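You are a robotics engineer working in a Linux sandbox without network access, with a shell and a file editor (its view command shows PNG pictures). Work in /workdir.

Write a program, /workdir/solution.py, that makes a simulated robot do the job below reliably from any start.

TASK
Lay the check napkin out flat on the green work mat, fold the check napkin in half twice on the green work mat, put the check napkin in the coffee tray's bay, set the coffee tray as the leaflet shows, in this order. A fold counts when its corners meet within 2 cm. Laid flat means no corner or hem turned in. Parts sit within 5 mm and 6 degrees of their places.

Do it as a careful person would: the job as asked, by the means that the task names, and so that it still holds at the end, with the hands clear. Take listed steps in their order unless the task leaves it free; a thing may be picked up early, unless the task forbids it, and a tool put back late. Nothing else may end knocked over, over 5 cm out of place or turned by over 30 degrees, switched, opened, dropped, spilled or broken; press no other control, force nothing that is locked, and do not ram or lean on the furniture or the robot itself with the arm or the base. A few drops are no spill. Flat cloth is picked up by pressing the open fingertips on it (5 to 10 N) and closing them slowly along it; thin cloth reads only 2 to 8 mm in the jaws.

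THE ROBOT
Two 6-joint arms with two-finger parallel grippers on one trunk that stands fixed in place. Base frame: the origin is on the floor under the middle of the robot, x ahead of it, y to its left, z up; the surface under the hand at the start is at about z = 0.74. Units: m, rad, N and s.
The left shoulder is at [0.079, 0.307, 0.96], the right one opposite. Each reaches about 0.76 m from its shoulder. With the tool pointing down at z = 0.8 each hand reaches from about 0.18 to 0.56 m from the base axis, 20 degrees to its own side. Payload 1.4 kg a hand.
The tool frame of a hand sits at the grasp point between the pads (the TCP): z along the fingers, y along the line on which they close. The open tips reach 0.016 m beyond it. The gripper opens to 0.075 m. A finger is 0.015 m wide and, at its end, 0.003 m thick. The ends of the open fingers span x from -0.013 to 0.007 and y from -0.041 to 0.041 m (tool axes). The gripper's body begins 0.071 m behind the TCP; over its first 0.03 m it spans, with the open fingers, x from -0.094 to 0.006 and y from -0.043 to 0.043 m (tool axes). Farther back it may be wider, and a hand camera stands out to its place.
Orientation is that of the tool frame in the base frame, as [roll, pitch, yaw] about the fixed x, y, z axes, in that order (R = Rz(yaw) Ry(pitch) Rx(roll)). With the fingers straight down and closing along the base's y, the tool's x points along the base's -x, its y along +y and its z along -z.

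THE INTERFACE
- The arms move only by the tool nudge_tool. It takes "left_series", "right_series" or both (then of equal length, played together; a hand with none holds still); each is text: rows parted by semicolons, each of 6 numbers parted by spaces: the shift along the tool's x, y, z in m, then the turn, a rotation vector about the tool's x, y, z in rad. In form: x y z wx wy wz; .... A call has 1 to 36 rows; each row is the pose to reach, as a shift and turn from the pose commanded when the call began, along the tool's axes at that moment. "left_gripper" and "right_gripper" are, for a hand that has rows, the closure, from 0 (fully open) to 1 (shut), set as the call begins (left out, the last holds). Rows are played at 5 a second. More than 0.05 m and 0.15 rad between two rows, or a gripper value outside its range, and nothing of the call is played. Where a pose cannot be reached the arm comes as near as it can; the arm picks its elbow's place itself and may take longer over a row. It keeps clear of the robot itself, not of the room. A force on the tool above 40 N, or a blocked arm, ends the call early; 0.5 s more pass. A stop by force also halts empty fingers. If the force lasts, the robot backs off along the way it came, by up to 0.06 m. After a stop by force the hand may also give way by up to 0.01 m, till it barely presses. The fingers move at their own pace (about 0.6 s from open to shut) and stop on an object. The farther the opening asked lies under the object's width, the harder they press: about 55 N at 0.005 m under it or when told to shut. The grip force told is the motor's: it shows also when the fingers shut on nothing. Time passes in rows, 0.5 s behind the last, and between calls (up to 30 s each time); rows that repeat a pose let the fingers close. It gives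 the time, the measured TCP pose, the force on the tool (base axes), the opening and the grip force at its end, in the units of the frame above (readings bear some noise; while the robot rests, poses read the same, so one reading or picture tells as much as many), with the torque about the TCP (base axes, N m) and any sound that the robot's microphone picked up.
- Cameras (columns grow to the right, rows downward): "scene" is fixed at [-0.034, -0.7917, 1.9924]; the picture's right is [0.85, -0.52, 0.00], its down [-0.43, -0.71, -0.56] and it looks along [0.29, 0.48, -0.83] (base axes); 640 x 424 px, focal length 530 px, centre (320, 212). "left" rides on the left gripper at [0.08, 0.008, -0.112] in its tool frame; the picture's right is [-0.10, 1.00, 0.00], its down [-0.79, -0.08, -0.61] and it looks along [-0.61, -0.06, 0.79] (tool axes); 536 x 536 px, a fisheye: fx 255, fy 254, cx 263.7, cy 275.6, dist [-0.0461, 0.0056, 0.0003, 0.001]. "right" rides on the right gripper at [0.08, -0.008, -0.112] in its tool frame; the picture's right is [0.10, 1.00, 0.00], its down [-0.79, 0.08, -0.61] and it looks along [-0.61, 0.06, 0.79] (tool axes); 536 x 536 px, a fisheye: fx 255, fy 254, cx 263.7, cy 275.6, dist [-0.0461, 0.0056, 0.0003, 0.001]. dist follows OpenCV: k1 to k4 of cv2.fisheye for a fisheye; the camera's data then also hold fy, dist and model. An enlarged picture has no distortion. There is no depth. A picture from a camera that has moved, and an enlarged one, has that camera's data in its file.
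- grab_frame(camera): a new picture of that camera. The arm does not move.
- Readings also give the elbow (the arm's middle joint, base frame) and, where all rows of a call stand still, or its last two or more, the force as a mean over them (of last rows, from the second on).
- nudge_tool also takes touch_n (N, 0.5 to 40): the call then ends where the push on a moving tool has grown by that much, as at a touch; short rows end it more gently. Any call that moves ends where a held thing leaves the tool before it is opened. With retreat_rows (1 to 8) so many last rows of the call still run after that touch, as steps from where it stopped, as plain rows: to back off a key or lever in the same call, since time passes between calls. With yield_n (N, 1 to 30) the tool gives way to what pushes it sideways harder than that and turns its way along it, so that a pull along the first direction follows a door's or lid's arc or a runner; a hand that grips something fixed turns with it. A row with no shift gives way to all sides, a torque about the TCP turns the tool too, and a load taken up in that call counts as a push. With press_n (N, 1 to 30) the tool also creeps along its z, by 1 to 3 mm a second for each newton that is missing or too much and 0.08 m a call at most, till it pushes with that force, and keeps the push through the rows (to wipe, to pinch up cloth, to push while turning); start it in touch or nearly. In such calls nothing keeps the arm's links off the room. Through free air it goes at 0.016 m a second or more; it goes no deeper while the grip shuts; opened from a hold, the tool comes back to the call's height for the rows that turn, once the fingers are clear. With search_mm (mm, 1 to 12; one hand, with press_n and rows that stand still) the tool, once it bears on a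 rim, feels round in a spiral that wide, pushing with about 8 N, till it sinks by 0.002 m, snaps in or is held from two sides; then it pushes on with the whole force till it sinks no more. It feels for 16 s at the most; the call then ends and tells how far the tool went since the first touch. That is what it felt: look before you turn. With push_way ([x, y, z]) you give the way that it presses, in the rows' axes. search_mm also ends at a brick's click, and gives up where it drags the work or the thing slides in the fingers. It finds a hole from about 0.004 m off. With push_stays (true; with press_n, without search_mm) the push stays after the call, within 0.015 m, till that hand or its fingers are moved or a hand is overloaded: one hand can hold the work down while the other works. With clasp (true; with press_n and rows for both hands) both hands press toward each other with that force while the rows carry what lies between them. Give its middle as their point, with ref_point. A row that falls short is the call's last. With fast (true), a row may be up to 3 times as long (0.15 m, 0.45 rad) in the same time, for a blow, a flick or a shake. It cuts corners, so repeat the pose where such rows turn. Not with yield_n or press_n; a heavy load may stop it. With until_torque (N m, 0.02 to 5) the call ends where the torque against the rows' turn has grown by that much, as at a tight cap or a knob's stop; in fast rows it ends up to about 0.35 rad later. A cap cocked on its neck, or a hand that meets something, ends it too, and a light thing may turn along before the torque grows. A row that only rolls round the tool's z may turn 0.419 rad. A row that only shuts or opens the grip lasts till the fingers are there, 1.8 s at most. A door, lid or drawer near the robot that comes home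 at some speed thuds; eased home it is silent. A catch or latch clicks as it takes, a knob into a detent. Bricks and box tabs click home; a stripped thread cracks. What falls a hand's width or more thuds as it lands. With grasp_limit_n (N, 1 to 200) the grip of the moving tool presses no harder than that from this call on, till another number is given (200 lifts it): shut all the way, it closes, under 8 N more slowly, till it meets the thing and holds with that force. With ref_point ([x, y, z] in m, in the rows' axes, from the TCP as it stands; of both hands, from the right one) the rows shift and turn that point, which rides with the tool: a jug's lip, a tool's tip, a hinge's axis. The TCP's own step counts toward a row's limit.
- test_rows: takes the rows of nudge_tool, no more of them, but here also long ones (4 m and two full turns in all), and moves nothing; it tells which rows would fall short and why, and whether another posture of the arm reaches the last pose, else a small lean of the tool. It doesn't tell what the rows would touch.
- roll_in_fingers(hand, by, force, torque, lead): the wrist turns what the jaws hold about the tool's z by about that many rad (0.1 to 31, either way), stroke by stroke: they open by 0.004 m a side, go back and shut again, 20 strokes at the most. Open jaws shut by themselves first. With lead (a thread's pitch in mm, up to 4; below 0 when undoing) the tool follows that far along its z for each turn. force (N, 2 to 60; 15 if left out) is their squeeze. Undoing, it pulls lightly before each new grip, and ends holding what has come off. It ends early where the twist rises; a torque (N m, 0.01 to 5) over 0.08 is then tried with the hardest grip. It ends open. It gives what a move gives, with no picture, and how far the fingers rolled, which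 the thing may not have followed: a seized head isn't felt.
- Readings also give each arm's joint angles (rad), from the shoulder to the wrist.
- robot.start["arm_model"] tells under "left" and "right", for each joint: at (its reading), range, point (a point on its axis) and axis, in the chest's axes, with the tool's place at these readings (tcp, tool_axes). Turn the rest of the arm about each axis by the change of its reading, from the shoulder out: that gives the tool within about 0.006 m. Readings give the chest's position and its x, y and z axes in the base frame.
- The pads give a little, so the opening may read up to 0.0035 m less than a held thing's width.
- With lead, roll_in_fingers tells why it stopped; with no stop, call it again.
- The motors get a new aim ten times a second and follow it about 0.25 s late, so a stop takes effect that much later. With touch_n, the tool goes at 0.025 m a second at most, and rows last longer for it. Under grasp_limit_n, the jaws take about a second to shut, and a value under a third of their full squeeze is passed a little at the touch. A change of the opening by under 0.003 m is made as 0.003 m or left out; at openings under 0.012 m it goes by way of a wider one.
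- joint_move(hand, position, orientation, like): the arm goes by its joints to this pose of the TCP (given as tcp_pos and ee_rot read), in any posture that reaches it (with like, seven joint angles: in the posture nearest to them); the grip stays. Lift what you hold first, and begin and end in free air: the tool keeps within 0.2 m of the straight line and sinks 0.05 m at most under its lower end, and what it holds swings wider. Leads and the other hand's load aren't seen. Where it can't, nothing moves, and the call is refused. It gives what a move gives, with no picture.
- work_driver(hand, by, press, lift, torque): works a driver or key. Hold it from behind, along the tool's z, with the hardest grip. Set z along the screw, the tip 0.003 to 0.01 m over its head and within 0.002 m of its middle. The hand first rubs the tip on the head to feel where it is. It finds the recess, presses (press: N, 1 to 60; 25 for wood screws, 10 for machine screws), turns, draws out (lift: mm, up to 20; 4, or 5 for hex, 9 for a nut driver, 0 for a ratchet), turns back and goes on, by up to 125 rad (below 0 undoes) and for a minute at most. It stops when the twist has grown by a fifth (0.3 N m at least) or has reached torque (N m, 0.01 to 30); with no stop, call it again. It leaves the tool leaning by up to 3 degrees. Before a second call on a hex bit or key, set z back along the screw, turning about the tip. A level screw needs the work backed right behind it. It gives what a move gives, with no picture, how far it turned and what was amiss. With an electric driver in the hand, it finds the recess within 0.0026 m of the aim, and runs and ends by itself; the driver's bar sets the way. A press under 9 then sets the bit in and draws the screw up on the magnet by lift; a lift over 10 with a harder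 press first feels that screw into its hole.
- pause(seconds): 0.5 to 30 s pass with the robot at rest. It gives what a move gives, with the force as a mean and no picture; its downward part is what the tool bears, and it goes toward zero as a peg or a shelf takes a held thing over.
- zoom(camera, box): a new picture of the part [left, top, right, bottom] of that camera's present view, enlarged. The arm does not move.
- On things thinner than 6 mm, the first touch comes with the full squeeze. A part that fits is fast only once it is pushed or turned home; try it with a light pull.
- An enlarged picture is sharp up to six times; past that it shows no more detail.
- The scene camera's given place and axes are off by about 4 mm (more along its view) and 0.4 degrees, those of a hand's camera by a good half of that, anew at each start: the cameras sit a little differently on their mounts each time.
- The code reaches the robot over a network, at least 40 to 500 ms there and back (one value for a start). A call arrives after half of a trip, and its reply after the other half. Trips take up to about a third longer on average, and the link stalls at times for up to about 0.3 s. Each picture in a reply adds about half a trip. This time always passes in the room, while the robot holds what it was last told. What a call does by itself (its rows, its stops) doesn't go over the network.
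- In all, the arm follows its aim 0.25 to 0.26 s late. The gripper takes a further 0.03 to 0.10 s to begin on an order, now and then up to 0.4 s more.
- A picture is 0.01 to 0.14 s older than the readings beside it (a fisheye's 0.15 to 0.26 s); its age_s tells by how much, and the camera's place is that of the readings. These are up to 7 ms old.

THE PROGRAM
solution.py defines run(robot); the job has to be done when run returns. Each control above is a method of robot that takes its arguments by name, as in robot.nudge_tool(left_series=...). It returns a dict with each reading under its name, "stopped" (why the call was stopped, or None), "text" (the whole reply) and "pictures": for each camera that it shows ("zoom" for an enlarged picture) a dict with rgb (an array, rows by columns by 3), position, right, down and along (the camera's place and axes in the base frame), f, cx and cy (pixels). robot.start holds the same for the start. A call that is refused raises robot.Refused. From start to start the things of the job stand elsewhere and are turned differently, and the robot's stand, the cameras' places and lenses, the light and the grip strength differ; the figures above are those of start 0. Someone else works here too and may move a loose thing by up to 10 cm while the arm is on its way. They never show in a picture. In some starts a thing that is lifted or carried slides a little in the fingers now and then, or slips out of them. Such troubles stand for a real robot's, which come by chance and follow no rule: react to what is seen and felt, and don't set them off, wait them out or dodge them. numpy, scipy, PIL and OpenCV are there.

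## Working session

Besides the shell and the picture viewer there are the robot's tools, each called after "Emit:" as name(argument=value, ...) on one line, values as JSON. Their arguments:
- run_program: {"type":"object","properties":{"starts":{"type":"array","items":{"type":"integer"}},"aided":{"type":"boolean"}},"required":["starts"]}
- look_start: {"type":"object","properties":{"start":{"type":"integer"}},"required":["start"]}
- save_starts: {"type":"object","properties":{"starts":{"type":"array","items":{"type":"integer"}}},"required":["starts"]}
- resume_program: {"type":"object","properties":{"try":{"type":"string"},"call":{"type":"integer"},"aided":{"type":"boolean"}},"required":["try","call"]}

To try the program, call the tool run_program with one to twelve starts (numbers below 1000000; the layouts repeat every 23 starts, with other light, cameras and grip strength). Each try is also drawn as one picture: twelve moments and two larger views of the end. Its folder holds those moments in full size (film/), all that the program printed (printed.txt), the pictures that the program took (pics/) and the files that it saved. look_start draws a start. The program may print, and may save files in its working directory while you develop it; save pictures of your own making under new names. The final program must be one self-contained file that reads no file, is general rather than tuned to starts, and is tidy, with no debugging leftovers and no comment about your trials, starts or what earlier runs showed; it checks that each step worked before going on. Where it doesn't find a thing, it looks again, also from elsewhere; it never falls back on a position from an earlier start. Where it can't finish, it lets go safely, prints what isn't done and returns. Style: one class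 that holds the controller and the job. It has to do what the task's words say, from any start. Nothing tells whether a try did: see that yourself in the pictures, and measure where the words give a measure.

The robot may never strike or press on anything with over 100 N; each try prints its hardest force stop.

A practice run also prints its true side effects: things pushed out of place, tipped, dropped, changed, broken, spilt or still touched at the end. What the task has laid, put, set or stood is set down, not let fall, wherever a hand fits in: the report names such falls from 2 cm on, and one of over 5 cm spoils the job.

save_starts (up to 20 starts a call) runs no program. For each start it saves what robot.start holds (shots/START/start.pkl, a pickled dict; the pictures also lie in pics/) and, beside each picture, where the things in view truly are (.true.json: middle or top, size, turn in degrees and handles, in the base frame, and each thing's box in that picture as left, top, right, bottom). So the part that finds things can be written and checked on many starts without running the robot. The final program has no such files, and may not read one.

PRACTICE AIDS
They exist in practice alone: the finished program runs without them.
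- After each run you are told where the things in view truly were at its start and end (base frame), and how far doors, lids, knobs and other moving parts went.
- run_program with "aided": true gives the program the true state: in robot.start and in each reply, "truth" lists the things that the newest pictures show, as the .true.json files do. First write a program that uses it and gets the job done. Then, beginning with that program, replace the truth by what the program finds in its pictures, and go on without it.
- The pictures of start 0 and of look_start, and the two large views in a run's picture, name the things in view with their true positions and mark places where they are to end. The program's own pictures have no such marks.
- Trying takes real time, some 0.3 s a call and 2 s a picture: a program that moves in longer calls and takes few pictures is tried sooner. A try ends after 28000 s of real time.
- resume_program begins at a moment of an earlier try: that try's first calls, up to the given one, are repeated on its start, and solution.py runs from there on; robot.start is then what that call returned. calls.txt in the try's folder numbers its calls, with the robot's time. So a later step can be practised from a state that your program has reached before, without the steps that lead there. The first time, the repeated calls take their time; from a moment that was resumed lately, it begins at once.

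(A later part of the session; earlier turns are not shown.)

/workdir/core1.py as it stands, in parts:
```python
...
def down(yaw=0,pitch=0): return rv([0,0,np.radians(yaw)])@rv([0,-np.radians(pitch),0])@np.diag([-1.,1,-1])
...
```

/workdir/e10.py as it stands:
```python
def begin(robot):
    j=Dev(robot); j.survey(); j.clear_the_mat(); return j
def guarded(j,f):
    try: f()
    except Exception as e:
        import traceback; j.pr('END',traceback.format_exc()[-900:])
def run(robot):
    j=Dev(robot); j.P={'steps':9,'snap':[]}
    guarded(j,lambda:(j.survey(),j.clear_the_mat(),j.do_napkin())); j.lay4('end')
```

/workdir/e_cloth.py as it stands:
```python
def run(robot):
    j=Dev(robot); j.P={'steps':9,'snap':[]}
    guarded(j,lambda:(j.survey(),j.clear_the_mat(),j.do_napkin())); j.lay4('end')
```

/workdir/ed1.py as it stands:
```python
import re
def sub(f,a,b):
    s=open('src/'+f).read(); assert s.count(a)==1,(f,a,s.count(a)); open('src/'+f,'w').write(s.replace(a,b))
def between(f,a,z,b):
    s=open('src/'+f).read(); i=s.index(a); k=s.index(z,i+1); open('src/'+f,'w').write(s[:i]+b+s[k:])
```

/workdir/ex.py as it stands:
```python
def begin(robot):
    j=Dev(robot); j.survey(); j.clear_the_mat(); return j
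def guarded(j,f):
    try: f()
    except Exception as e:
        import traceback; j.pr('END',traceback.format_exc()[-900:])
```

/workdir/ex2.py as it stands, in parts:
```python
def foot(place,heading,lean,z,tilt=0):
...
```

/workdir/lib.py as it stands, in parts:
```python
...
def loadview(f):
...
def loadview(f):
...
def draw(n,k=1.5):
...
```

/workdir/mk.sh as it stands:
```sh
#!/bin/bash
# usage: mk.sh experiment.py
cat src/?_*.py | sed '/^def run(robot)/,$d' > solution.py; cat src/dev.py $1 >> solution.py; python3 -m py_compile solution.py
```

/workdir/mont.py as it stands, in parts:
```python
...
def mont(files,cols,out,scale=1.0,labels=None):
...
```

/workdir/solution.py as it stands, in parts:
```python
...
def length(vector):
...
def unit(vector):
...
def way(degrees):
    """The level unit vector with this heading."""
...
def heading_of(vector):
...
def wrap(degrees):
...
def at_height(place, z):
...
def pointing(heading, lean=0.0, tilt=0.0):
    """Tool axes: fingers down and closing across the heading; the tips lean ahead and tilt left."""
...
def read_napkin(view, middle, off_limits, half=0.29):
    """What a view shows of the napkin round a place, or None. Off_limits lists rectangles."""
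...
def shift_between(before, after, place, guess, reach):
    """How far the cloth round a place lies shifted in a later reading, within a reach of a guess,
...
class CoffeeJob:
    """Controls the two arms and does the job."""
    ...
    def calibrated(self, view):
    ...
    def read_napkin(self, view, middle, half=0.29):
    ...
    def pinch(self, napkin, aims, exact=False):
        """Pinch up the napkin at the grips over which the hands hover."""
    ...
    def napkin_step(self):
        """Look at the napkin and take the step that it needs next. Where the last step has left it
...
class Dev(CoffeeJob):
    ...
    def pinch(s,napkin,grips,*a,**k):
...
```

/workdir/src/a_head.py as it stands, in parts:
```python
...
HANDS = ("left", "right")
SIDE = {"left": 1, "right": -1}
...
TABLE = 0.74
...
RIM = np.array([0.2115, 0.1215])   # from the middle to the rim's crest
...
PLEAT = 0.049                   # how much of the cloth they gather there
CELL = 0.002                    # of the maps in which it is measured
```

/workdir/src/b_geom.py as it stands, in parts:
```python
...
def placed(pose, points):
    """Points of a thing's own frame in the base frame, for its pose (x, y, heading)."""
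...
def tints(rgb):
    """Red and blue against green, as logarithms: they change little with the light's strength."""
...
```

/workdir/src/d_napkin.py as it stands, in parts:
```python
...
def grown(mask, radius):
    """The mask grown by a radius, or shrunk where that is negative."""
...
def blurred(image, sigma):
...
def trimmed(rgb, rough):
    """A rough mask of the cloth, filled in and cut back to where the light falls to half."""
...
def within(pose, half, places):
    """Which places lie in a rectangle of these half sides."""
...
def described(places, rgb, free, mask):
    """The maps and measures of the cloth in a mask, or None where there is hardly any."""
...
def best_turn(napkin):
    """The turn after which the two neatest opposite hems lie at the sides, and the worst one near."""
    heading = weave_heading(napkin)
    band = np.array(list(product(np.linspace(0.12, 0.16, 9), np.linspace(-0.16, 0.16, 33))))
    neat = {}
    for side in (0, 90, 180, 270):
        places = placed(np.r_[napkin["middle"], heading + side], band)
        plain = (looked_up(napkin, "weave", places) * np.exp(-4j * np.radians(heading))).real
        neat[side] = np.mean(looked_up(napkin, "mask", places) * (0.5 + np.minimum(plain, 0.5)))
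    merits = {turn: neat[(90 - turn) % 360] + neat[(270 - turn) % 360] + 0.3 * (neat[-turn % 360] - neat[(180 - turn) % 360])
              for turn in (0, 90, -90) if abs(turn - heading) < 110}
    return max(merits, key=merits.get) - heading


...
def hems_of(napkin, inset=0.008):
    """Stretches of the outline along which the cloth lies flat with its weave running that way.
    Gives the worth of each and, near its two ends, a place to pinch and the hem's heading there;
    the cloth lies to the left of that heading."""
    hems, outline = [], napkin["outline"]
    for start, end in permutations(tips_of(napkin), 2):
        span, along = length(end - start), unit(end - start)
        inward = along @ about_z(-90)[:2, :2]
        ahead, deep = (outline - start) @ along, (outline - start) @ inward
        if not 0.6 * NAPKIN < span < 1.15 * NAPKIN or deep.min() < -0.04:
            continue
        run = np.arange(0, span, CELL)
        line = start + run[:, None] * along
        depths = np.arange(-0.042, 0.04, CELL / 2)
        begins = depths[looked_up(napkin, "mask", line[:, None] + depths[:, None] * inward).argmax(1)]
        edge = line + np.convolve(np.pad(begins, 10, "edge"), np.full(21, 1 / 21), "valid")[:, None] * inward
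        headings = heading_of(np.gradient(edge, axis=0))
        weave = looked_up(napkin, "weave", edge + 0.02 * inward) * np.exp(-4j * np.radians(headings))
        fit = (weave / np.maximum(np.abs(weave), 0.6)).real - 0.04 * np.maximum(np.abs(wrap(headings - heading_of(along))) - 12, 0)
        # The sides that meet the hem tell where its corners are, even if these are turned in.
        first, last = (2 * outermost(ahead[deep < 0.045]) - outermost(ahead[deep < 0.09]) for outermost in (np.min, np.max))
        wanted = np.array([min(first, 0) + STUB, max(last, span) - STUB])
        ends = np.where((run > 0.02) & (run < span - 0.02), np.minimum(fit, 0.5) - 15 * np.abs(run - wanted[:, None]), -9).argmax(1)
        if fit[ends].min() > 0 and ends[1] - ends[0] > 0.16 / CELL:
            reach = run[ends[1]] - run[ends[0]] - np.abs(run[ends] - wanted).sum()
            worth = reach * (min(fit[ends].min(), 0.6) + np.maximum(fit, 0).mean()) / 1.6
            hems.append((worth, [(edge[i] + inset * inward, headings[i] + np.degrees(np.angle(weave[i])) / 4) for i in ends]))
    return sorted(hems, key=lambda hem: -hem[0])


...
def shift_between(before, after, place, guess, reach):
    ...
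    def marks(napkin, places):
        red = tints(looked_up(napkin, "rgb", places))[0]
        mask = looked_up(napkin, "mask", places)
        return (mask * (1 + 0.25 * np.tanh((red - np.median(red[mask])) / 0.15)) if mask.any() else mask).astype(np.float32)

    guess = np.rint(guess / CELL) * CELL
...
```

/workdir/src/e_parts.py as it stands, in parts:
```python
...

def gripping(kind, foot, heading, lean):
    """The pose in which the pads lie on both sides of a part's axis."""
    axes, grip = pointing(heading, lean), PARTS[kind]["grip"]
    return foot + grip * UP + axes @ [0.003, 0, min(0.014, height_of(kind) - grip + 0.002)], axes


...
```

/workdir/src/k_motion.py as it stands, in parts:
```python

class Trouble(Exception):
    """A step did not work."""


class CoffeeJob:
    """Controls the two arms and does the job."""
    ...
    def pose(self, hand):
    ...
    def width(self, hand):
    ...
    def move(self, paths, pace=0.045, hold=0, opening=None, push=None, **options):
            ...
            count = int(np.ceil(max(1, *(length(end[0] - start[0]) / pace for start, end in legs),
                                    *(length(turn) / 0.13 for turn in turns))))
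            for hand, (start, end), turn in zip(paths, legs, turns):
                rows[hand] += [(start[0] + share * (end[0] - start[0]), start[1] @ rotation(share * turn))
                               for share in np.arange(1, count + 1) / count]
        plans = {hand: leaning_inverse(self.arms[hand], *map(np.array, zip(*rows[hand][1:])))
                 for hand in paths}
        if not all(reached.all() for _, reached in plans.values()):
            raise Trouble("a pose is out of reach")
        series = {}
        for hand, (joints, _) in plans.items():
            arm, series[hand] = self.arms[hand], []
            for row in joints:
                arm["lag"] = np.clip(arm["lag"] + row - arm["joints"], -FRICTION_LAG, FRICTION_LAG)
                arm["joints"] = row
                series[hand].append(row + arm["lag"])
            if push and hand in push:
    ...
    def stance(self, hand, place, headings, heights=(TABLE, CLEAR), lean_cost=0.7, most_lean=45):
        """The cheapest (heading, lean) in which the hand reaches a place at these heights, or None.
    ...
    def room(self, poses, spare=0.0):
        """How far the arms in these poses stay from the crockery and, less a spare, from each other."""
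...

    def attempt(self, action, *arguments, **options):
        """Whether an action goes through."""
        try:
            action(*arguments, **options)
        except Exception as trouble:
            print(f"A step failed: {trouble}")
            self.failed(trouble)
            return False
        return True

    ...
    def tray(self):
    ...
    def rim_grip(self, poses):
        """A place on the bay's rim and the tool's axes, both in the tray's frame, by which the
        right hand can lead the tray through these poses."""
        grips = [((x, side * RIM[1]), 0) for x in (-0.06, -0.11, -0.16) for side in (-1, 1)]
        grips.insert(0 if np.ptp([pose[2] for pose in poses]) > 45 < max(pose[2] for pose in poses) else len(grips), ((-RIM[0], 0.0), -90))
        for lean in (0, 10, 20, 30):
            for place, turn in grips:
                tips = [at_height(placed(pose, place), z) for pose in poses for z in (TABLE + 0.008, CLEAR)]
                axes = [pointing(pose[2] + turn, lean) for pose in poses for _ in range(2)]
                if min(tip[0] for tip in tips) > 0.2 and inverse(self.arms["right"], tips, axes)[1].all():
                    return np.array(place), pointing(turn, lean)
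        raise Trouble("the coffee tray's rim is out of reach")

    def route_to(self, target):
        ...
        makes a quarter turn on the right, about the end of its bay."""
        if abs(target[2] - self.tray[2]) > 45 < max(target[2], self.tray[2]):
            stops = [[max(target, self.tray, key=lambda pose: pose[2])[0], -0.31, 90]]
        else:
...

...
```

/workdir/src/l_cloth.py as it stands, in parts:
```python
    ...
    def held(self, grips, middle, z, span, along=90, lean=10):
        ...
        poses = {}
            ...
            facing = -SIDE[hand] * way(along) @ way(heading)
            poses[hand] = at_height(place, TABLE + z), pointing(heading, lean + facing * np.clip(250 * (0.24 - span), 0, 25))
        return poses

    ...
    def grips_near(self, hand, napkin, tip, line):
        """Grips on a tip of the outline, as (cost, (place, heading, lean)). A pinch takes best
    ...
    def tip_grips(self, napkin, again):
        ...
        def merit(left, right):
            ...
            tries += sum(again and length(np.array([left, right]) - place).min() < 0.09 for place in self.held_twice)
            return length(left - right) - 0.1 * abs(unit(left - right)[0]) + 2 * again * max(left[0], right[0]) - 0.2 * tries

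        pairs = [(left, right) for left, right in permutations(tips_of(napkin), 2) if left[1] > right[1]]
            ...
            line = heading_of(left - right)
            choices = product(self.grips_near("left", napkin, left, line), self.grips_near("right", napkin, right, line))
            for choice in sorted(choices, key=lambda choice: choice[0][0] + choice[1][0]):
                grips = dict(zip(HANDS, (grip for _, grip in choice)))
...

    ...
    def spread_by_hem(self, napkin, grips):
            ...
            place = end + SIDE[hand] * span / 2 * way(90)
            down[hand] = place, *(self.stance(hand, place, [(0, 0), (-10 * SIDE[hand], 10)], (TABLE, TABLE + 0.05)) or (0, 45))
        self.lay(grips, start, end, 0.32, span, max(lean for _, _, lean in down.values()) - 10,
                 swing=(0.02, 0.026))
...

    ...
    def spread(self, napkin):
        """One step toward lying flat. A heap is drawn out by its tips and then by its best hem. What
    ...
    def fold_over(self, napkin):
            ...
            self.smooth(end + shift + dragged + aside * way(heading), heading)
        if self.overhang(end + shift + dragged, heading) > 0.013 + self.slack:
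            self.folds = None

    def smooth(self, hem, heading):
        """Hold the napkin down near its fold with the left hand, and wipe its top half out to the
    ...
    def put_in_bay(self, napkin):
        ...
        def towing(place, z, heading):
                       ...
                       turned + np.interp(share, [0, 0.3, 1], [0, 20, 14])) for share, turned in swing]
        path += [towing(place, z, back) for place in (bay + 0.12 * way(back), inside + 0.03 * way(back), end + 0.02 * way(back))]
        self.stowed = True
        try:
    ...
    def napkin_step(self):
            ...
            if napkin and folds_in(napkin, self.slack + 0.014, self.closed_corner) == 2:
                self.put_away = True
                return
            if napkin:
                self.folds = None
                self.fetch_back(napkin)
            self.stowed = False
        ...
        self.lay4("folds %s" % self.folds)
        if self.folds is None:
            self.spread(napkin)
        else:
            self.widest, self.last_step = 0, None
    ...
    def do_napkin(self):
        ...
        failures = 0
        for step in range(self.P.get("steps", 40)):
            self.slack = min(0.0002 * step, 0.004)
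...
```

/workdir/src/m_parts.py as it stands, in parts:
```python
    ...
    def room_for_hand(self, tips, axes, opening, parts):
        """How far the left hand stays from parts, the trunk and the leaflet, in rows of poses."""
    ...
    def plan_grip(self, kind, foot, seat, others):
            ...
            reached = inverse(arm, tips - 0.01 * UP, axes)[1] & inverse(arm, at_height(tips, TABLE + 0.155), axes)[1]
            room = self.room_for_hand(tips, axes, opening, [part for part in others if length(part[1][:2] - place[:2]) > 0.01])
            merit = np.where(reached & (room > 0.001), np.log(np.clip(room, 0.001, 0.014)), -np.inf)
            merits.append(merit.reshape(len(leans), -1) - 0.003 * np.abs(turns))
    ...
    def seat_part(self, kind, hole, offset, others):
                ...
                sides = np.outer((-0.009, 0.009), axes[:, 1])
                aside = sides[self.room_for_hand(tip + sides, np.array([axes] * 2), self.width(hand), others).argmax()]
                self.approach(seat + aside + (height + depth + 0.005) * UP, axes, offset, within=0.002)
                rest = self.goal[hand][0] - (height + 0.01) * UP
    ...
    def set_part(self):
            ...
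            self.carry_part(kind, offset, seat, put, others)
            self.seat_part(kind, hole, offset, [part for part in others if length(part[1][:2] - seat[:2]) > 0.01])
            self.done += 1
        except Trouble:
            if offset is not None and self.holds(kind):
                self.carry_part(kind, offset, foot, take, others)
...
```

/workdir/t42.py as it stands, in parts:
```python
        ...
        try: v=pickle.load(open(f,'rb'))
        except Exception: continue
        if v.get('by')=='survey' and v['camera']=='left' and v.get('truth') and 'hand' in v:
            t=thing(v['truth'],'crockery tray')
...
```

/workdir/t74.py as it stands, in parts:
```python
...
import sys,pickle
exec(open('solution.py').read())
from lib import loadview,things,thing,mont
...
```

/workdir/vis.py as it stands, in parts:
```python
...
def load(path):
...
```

View /workdir/v/a.png

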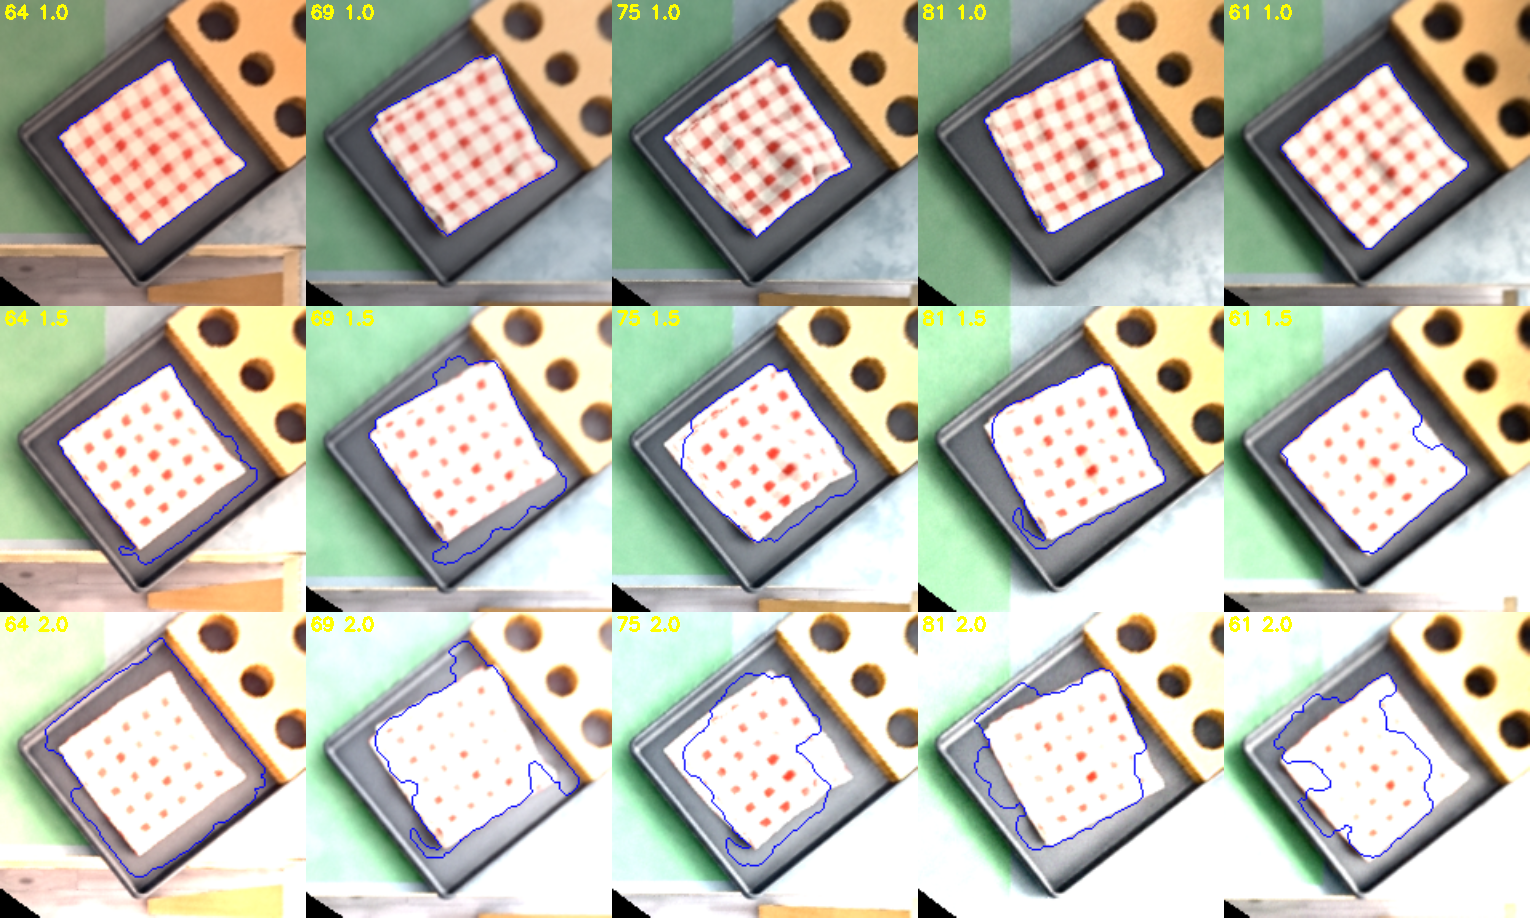

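```bash
cd /workdir; cat > ed21.py <<'EOF'
from ed1 import *
between('d_napkin.py','    cork = np.percentile(rgb[within(np.r_[placed(tray, [0.04, 0])','def described','''    floor, cloth = np.percentile(rgb[free, 0], [20, 90])
    light, red = free & (rgb[..., 0] > floor + max(0.42 * (cloth - floor), 30)), tints(rgb)[0]
    spots = grown(grown(light & (red - blurred(red, 0.008) > 0.05) & (red > 0.15), -0.002), 0.002)
    solid = grown(grown(trimmed(rgb, light), -0.004), 0.004)
    count, labels = cv2.connectedComponents(solid.astype(np.uint8))
    votes = np.bincount(labels[spots], minlength=count + 1)[1:]
    if votes.max() < 20:
        return None
    return described(places, rgb, free, trimmed(rgb, light & grown(labels == 1 + votes.argmax(), 0.004)))


''')
EOF
python3 ed21.py; python3 t95.py; python3 t96.py
```

```text
112_start60 31 ['0.270 2 p70 215', '0.273 2 p70 255', '0.277 2 p70 255']
112_start61 44 ['0.257 2 p70 254', '0.265 2 p70 255', '0.301 2 p70 255']
112_start62 59 ['0.217 None p70 241', '0.264 None p70 255', '0.309 None p70 255']
112_start64 34 ['0.255 2 p70 254', '0.261 2 p70 255', '0.297 2 p70 255']
112_start65 31 ['0.255 2 p70 228', '0.260 2 p70 255', '0.263 2 p70 255']
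112_start66 31 ['0.258 2 p70 234', '0.265 2 p70 255', '0.285 2 p70 255']
112_start67 31 ['0.256 2 p70 250', '0.262 2 p70 255', '0.269 2 p70 255']
112_start68 31 ['0.264 2 p70 229', '0.271 2 p70 255', '0.293 None p70 255']
112_start69 42 ['0.266 2 p70 245', '0.276 2 p70 255', '0.318 None p70 255']
113_start70 32 ['0.258 2 p70 231', '0.264 2 p70 255', '0.281 2 p70 255']
113_start74 32 ['0.252 2 p70 236', '0.258 2 p70 255', '0.275 2 p70 255']
113_start75 31 ['0.258 2 p70 241', '0.263 2 p70 255', '0.305 None p70 255']
113_start77 41 ['0.249 2 p70 246', '0.256 2 p70 255', '0.278 None p70 255']
113_start78 31 ['0.223 None p70 252', '0.240 None p70 255', '0.297 None p70 255']
113_start79 32 ['0.184 None p70 227', '0.217 None p70 255', '0.253 None p70 255']
113_start81 32 ['0.261 2 p70 253', '0.267 2 p70 255', '0.300 None p70 255']
```

View /workdir/v/a.png

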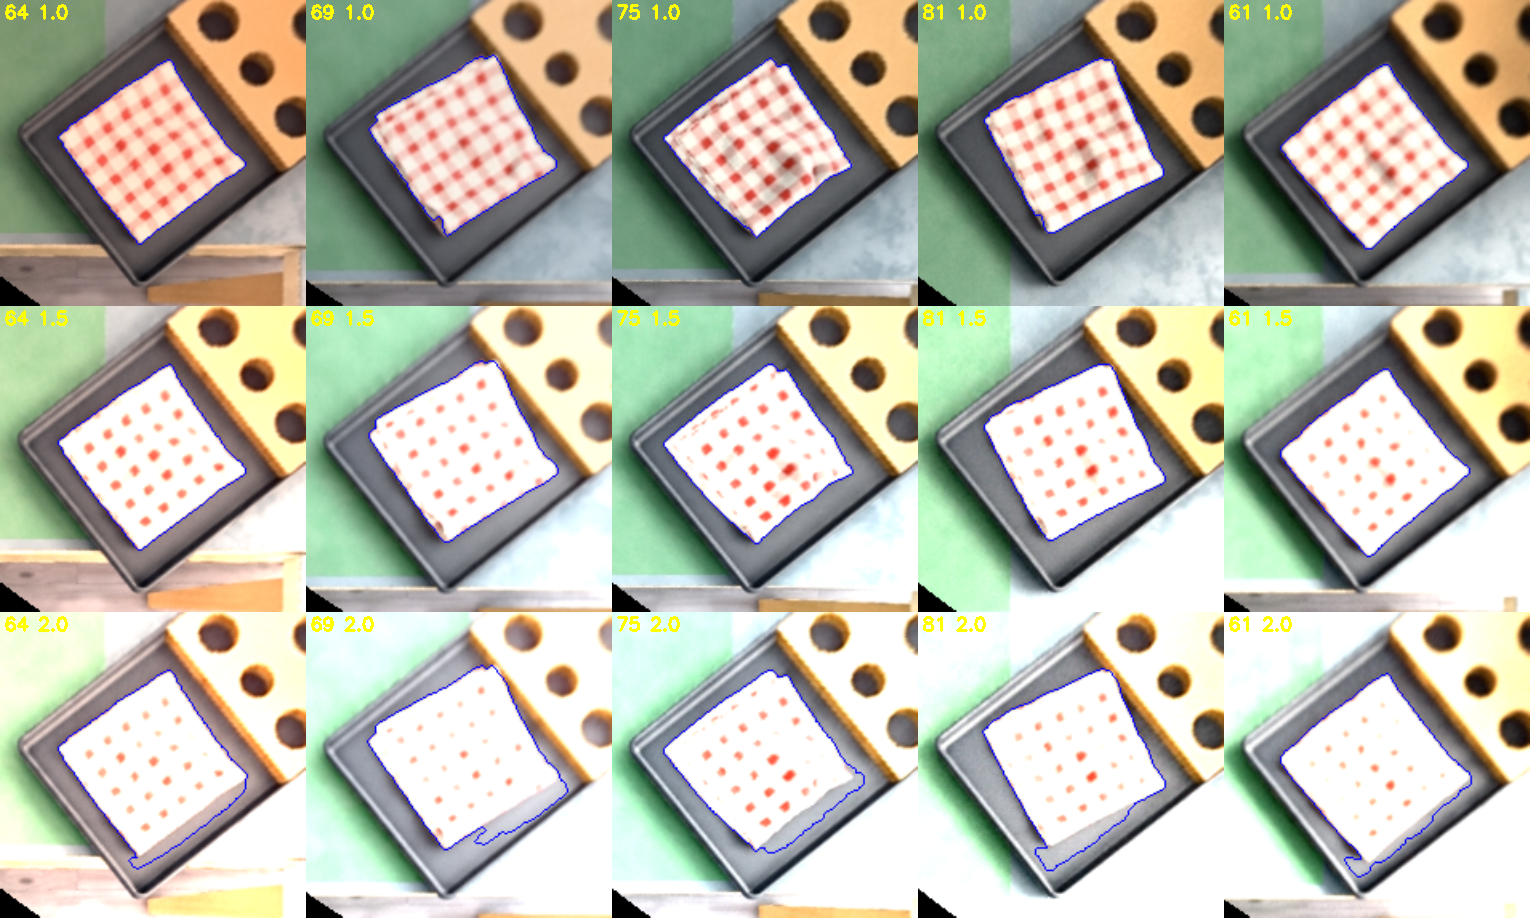

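```bash
cd /workdir; python3 - <<'EOF'
from ed1 import *
sub('d_napkin.py','''    light, red = free & (rgb[..., 0] > floor + max(0.42 * (cloth - floor), 30)), tints(rgb)[0]
''','''    share = np.interp(floor, [100, 150], [0.4, 0.8])    # in glare, the bay's walls shine
    light, red = free & (rgb[..., 0] > floor + max(share * (cloth - floor), 30)), tints(rgb)[0]
''')
EOF
python3 t95.py; for s in 60 61 62 63 64 65 69; do f=runs/112_start$s/log.txt; echo $s $(grep -c '^QUAD' $f) bay: $(grep -B3 'view.*napkin_in_bay' $f | grep ' t ' | tail -1 | awk '{print $2,$4,$5}') end: $(grep ' t .* err' $f | tail -1 | awk '{print $2,$4,$5}'); done;  for s in 72 76 71; do f=runs/113_start$s/log.txt; echo $s $(grep -c '^QUAD' $f) end: $(grep ' t .* err' $f | tail -1 | awk '{print $2,$4,$5}'); done; grep -n -E 'self\.(pr|nap|snap|lay4|note|found|snap_set|save|quad_note|bay_note|carry_note|failed)\(|self\.P\b' src/?_*.py | awk -F: '{print $1":"$2}' | wc -l; awk 'length>120 {print FILENAME":"FNR": "length}' src/?_*.py
```

```text
112_start60 31 ['0.270 2 p70 215', '0.273 2 p70 255', '0.276 2 p70 255']
112_start61 44 ['0.257 2 p70 254', '0.266 2 p70 255', '0.277 2 p70 255']
112_start62 59 ['0.218 None p70 241', '0.251 None p70 255', '0.274 None p70 255']
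112_start64 34 ['0.255 2 p70 254', '0.261 2 p70 255', '0.264 2 p70 255']
112_start65 31 ['0.255 2 p70 228', '0.260 2 p70 255', '0.263 2 p70 255']
112_start66 31 ['0.258 2 p70 234', '0.265 2 p70 255', '0.268 2 p70 255']
112_start67 31 ['0.256 2 p70 250', '0.262 2 p70 255', '0.274 2 p70 255']
112_start68 31 ['0.264 2 p70 229', '0.271 2 p70 255', '0.294 None p70 255']
112_start69 42 ['0.267 2 p70 245', '0.275 2 p70 255', '0.287 2 p70 255']
113_start70 32 ['0.258 2 p70 231', '0.264 2 p70 255', '0.268 2 p70 255']
113_start74 32 ['0.252 2 p70 236', '0.258 2 p70 255', '0.260 2 p70 255']
113_start75 31 ['0.258 2 p70 241', '0.263 2 p70 255', '0.262 2 p70 255']
113_start77 41 ['0.249 2 p70 246', '0.256 2 p70 255', '0.259 2 p70 255']
113_start78 31 ['0.223 None p70 252', '0.229 None p70 255', '0.252 None p70 255']
113_start79 32 ['0.184 None p70 227', '0.221 None p70 255', '0.231 None p70 255']
113_start81 32 ['0.261 2 p70 253', '0.266 2 p70 255', '0.268 2 p70 255']
60 6 bay: c205 289.1 1328 end: c482 711.9 2323
61 9 bay: c291 420.7 1726 end: c553 818.3 2505
62 17 bay: c352 517.6 2026 end: c512 764.0 2990
63 16 bay: end: c496 930.9 3449
64 6 bay: c217 330.2 1405 end: c500 802.8 2500
65 6 bay: c217 378.3 1546 end: c474 847.6 2515
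69 10 bay: c279 439.8 1775 end: c530 840.7 2598
72 9 end: c283 433.6 1614
76 9 end: c240 458.7 1510
71 9 end: c321 559.9 1873
44
src/d_napkin.py:147: 125
src/d_napkin.py:187: 131
src/d_napkin.py:189: 124
src/d_napkin.py:191: 132
src/d_napkin.py:195: 126
src/d_napkin.py:296: 124
src/k_motion.py:414: 139
src/l_cloth.py:143: 125
src/l_cloth.py:216: 127
src/l_cloth.py:225: 125
src/l_cloth.py:230: 121
src/l_cloth.py:270: 127
src/l_cloth.py:381: 158
src/l_cloth.py:447: 129
src/m_parts.py:26: 127
src/m_parts.py:33: 209
src/m_parts.py:162: 135
src/m_parts.py:169: 130
```

```bash
cd /workdir; cat > ed22.py <<'EOF'
from ed1 import *
D,K,L,M='d_napkin.py','k_motion.py','l_cloth.py','m_parts.py'
sub(D,'''    merits = {turn: neat[(90 - turn) % 360] + neat[(270 - turn) % 360] + 0.3 * (neat[-turn % 360] - neat[(180 - turn) % 360])
''','''    merits = {turn: neat[(90 - turn) % 360] + neat[(270 - turn) % 360]
              + 0.3 * (neat[-turn % 360] - neat[(180 - turn) % 360])
''')
sub(D,'''        fit = (weave / np.maximum(np.abs(weave), 0.6)).real - 0.04 * np.maximum(np.abs(wrap(headings - heading_of(along))) - 12, 0)
''','''        astray = np.abs(wrap(headings - heading_of(along)))
        fit = (weave / np.maximum(np.abs(weave), 0.6)).real - 0.04 * np.maximum(astray - 12, 0)
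''')
sub(D,'''        first, last = (2 * outermost(ahead[deep < 0.045]) - outermost(ahead[deep < 0.09]) for outermost in (np.min, np.max))
''','''        first, last = (2 * outermost(ahead[deep < 0.045]) - outermost(ahead[deep < 0.09])
                       for outermost in (np.min, np.max))
''')
sub(D,'''        ends = np.where((run > 0.02) & (run < span - 0.02), np.minimum(fit, 0.5) - 15 * np.abs(run - wanted[:, None]), -9).argmax(1)
''','''        merit = np.minimum(fit, 0.5) - 15 * np.abs(run - wanted[:, None])
        ends = np.where((run > 0.02) & (run < span - 0.02), merit, -np.inf).argmax(1)
''')
sub(D,'''            hems.append((worth, [(edge[i] + inset * inward, headings[i] + np.degrees(np.angle(weave[i])) / 4) for i in ends]))
''','''            threads = headings + np.degrees(np.angle(weave)) / 4
            hems.append((worth, [(edge[i] + inset * inward, threads[i]) for i in ends]))
''')
sub(D,'''        return (mask * (1 + 0.25 * np.tanh((red - np.median(red[mask])) / 0.15)) if mask.any() else mask).astype(np.float32)
''','''        middling = np.median(red[mask]) if mask.any() else 0
        return (mask * (1 + 0.25 * np.tanh((red - middling) / 0.15))).astype(np.float32)
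''')
sub(K,'''        grips.insert(0 if np.ptp([pose[2] for pose in poses]) > 45 < max(pose[2] for pose in poses) else len(grips), ((-RIM[0], 0.0), -90))
''','''        headings = [pose[2] for pose in poses]
        quarter_turn = min(np.ptp(headings), max(headings)) > 45
        grips.insert(0 if quarter_turn else len(grips), ((-RIM[0], 0.0), -90))
''')
sub(K,'''        if abs(target[2] - self.tray[2]) > 45 < max(target[2], self.tray[2]):
''','''        if min(abs(target[2] - self.tray[2]), max(target[2], self.tray[2])) > 45:
''')
sub(L,'''            poses[hand] = at_height(place, TABLE + z), pointing(heading, lean + facing * np.clip(250 * (0.24 - span), 0, 25))
''','''            apart = facing * np.clip(250 * (0.24 - span), 0, 25)
            poses[hand] = at_height(place, TABLE + z), pointing(heading, lean + apart)
''')
sub(L,'''            return length(left - right) - 0.1 * abs(unit(left - right)[0]) + 2 * again * max(left[0], right[0]) - 0.2 * tries
''','''            reach = length(left - right) - 0.1 * abs(unit(left - right)[0])
            return reach + 2 * again * max(left[0], right[0]) - 0.2 * tries
''')
sub(L,'''            choices = product(self.grips_near("left", napkin, left, line), self.grips_near("right", napkin, right, line))
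''','''            choices = product(*(self.grips_near(hand, napkin, tip, line) for hand, tip in zip(HANDS, (left, right))))
''')
sub(L,'''            down[hand] = place, *(self.stance(hand, place, [(0, 0), (-10 * SIDE[hand], 10)], (TABLE, TABLE + 0.05)) or (0, 45))
''','''            stance = self.stance(hand, place, [(0, 0), (-10 * SIDE[hand], 10)], (TABLE, TABLE + 0.05))
            down[hand] = place, *(stance or (0, 45))
''')
sub(L,'''        path += [towing(place, z, back) for place in (bay + 0.12 * way(back), inside + 0.03 * way(back), end + 0.02 * way(back))]
''','''        path += [towing(place + short * way(back), z, back)
                 for place, short in ((bay, 0.12), (inside, 0.03), (end, 0.02))]
''')
sub(M,'''            room = self.room_for_hand(tips, axes, opening, [part for part in others if length(part[1][:2] - place[:2]) > 0.01])
''','''            room = self.room_for_hand(tips, axes, opening, not_at(place, others))
''')
sub(M,'''[part for part in others if length(part[1][:2] - seat[:2]) > 0.01])''','''not_at(seat, others))''')
sub('e_parts.py','''def gripping(kind''','''def not_at(place, parts):
    return [(kind, foot) for kind, foot in parts if length(foot[:2] - place[:2]) > 0.01]


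def gripping(kind''')
sub(M,'''                aside = sides[self.room_for_hand(tip + sides, np.array([axes] * 2), self.width(hand), others).argmax()]
''','''                room = self.room_for_hand(tip + sides, np.array([axes] * 2), self.width(hand), others)
                aside = sides[room.argmax()]
''')
sub(M,'''        except Trouble:
''','''        except Exception:
''')
# progress
sub(K,'''            print(f"A step failed: {trouble}")
''','''            self.tell(f"a step failed: {trouble}")
''')
sub(K,'''    def attempt(self''','''    def tell(self, text):
        print(f"{self.reply['clock']:.0f} s: {text}")

    def attempt(self''')
sub(L,'''        if self.folds is None:
            self.spread(napkin)
''','''        self.tell(f"the napkin lies {napkin['area']:.0%} open, {STATES[self.folds]}")
        if self.folds is None:
            self.spread(napkin)
            self.tell(f"spreading step done: {self.last_step}")
''')
sub(L,'''                self.put_away = True
                return
''','''                self.put_away = True
                self.tell("the napkin lies neatly in the bay")
                return
            self.tell("the napkin doesn't lie neatly in the bay")
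''')
sub(L,'''> 0.013 + self.slack:
            self.folds = None
''','''> 0.013 + self.slack:
            self.tell("the top half overhangs the bottom one")
            self.folds = None
''')
sub(M,'''            self.done += 1
''','''            self.done += 1
            self.tell(f"the {kind} is in its place, {hole}")
''')
sub(L,'range(self.P.get("steps", 40))','range(self.P.get("steps", MOST_STEPS))')
sub('a_head.py','''CELL = 0.002                    # of the maps in which it is measured
''','''CELL = 0.002                    # of the maps in which it is measured
MOST_STEPS = 22                 # after so many, the napkin is given up
STATES = {None: "not neat", 0: "flat", 1: "folded once", 2: "folded twice"}
''')
EOF
python3 ed22.py; cat > clean.py <<'EOF'
import glob,re,ast,builtins
s=''.join(open(f).read() for f in sorted(glob.glob('src/?_*.py')))
s=re.sub(r'^ *self\.(pr|nap|snap|lay4|note|found|snap_set|save|quad_note|bay_note|carry_note|failed)\(.*\n','',s,flags=re.M)
s=s.replace('self.P.get("steps", MOST_STEPS)','MOST_STEPS')
s=s.replace('class Trouble(Exception):\n    """A step did not work."""\n\n\n','').replace('raise Trouble','raise RuntimeError')
s=re.sub(r'\n+\n(# -{64} |class |def )',r'\n\n\n\1',s); s=re.sub(r'(# -{64} .*\n)\n+',r'\1\n',s)
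assert 'Trouble' not in s and 'self.P' not in s
open('solution.py','w').write(s)
for i,l in enumerate(s.split('\n'),1):
    if len(l)>120: print('long',i,len(l),l.strip()[:60])
t=ast.parse(s)
loads=[n.id for n in ast.walk(t) if isinstance(n,ast.Name) and isinstance(n.ctx,ast.Load)]
attrs=[n.attr for n in ast.walk(t) if isinstance(n,ast.Attribute) and isinstance(n.ctx,ast.Load)]
top=set()
for n in t.body:
    if isinstance(n,(ast.FunctionDef,ast.ClassDef)): top.add(n.name)
    elif isinstance(n,ast.Assign): top|={x.id for x in n.targets}
    elif isinstance(n,(ast.Import,ast.ImportFrom)): top|={a.asname or a.name for a in n.names}
print('unused top',[x for x in top if x not in loads])
C=[n for n in t.body if isinstance(n,ast.ClassDef)][0]
meth={n.name for n in C.body if isinstance(n,ast.FunctionDef)}
stored={n.attr for n in ast.walk(C) if isinstance(n,ast.Attribute) and isinstance(n.ctx,ast.Store)}
print('unused members',[x for x in meth|stored if x not in attrs])
print('unknown members',{n.attr for n in ast.walk(C) if isinstance(n,ast.Attribute) and isinstance(n.value,ast.Name) and n.value.id=='self'}-meth-stored)
for f in [n for n in t.body+C.body if isinstance(n,ast.FunctionDef)]:
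    st={n.id for n in ast.walk(f) if isinstance(n,ast.Name) and isinstance(n.ctx,ast.Store)}|{n.arg for n in ast.walk(f) if isinstance(n,ast.arg)}|{n.name for n in ast.walk(f) if isinstance(n,(ast.FunctionDef,ast.ExceptHandler)) and n is not f and n.name}
    ld={n.id for n in ast.walk(f) if isinstance(n,ast.Name) and isinstance(n.ctx,ast.Load)}
    un=ld-st-top-set(dir(builtins)); nu=st-ld-{'_','self'}
    if un or nu: print(f.name,'undefined',un,'unused',nu)
print(len(s.split('\n')),'lines')
EOF
python3 clean.py
```

```text
unused top []
unused members ['__init__']
unknown members set()
2141 lines
```

```bash
cd /workdir; cat > t97.py <<'EOF'
import glob,pickle,sys,traceback
from lib import loadview,mont,draw,A
exec(open('solution.py').read())
ims=[];names=[]
for d in ('runs/113_start72','runs/113_start76','runs/113_start70'):
  for f in sorted(glob.glob(d+'/state_v*.pkl'),key=lambda f:int(f.split('_v')[-1][:-4])):
    n=int(f.split('_v')[-1][:-4]); S=pickle.load(open(f,'rb')); v=loadview(d+'/view%03d.pkl'%n)
    j=CoffeeJob.__new__(CoffeeJob); j.held_twice=[]; j.__dict__.update(S); j.tried=[]; j.reply={'clock':0}; v=j.calibrated(v)
    nap=j.read_napkin(v,j.napkin_at)
    if not nap: continue
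    j.play=lambda *a,**k:0; j.look=lambda h:v; j.pose=lambda h:j.goal[h]; j.width=lambda h:.002; j.settle=lambda *a,**k:0; j.find_napkin=lambda:nap; j.refined=lambda h,n,p,a=None:p
    G={}; pinch=j.pinch
    def p2(n,g,*a,**k): G.update(g); pinch(n,g,*a,**k)
    j.pinch=p2; j.span=lambda:min(.3,length(j.goal['left'][0]-j.goal['right'][0])); j.overhang=lambda *a:0
    last=j.last_step
    try: j.napkin_step(); shift_between(nap,nap,nap['middle'],np.zeros(2),.04)
    except Exception: print(f,traceback.format_exc()[-400:])
    im,px=draw(nap,1.1)
    for p,*_ in G.values(): cv2.circle(im,px(p),6,(255,0,0),2)
    ims.append(im); names.append('%s %s>%s %s'%(d[-2:],last,j.last_step,len(j.held_twice)))
mont(ims,6,'v/a.png',.8,names)
EOF
python3 t97.py | grep -v '^0 s'; cat ex.py e_cloth.py > e10.py; ./mk.sh e10.py; python3 t74.py | grep -c TROUBLE; python3 clean.py
```

```text
0
unused top []
unused members ['__init__']
unknown members set()
2141 lines
```

View /workdir/v/a.png

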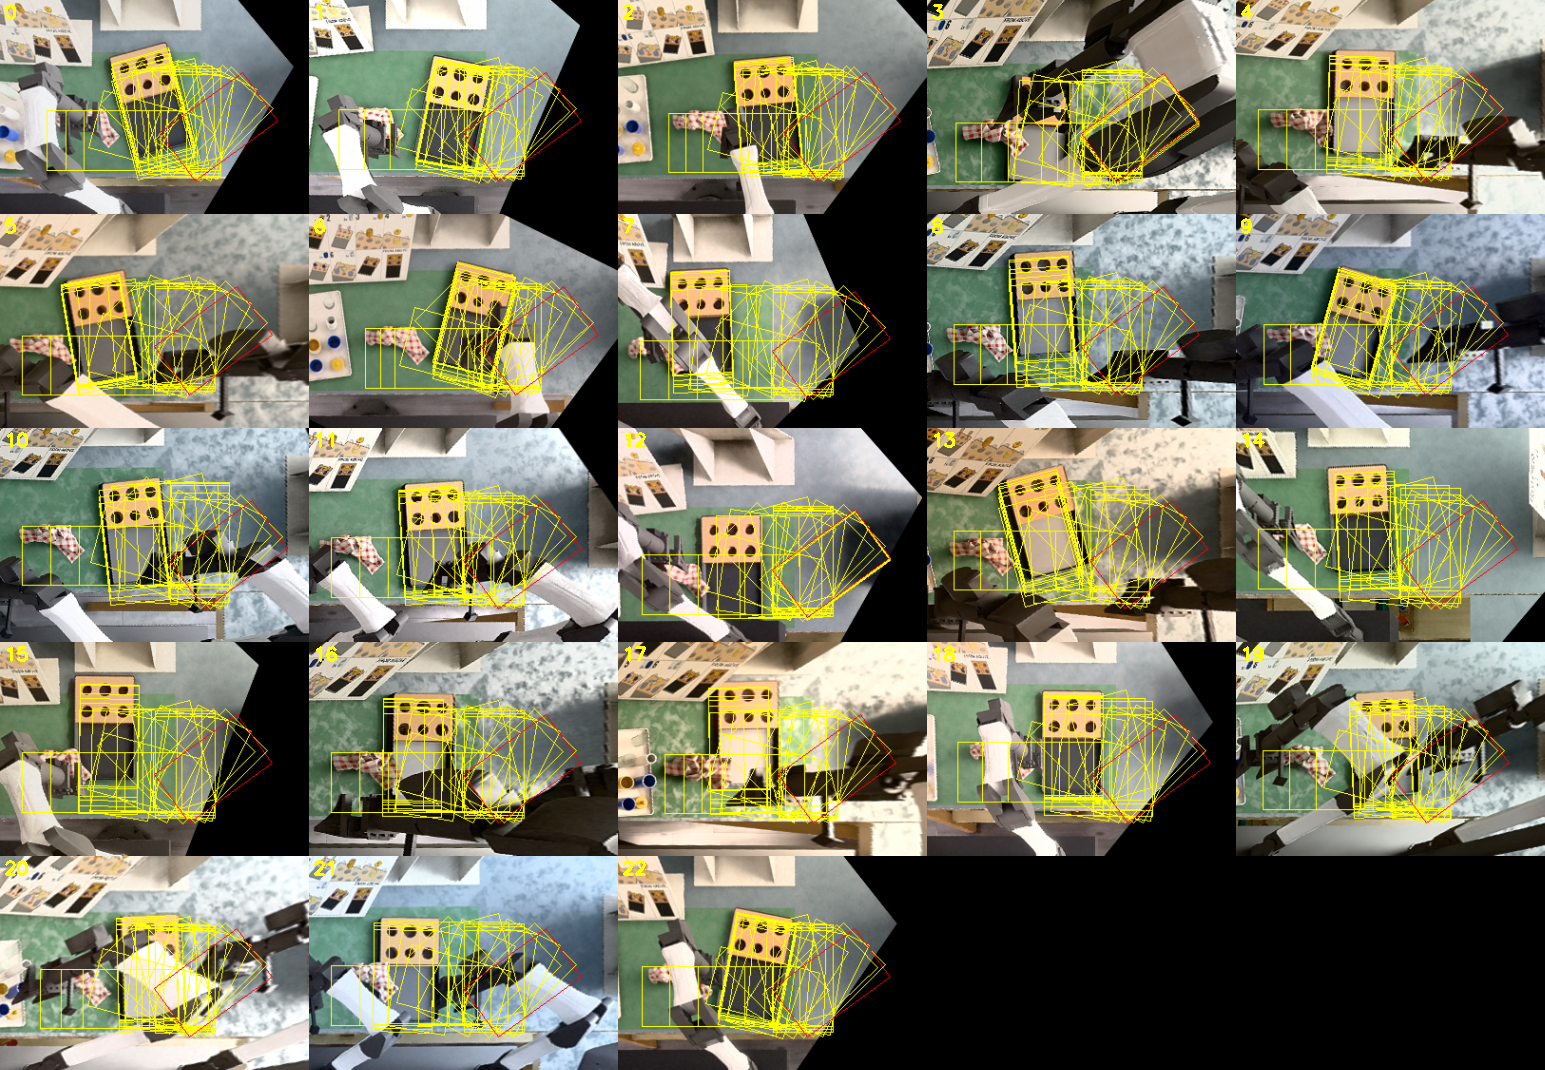

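```bash
cd /workdir; python3 t97.py | grep -v '^0 s'
```

```text
(no output)
```

View /workdir/v/a.png

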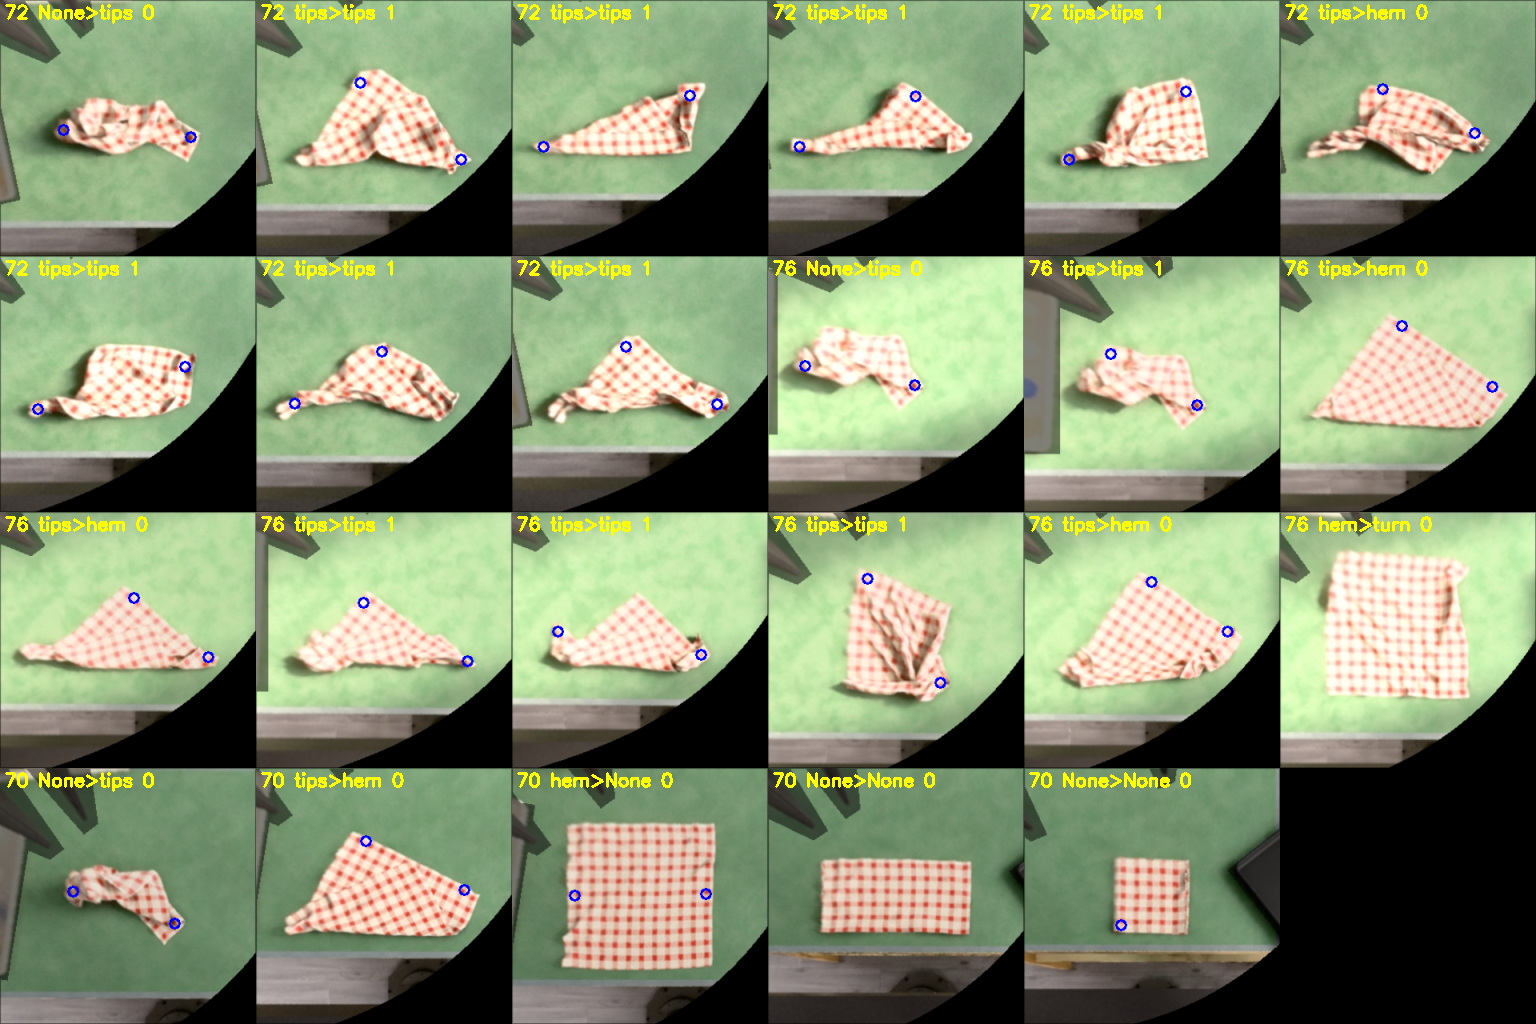

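```bash
cd /workdir; python3 clean.py; cp solution.py sol_batch1.py; cp -r src src_bak16; tail -30 solution.py
```

```text
unused top []
unused members ['__init__']
unknown members set()
2141 lines
            self.persist(self.set_part, tries=5)

    # ------------------------------------------------------------ the job

    def return_tray(self):
        if self.tray[2] > 50:
            self.persist(self.slide_tray, "square", within=0.03)
        self.persist(self.slide_tray, "home")

    def do_job(self):
        """Go through the steps. After one that fails, only tidy up."""
        steps = [("find the trays", lambda: self.persist(self.survey)),
                 ("clear the mat", lambda: self.persist(self.clear_the_mat)),
                 ("fold the napkin and put it in the bay", self.do_napkin),
                 ("set the coffee tray", self.set_the_tray)]
        while steps and self.attempt(steps[0][1]):
            del steps[0]
        undone = [name for name, _ in steps]
        if undone:
            self.let_loose()
            self.withdraw()
        if self.stations and not self.attempt(self.return_tray):
            undone.append("slide the coffee tray back")
            self.let_loose()
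        self.withdraw()
        print("Not done: " + "; ".join(undone) if undone else "The job is done.")


def run(robot):
    CoffeeJob(robot).do_job()
```

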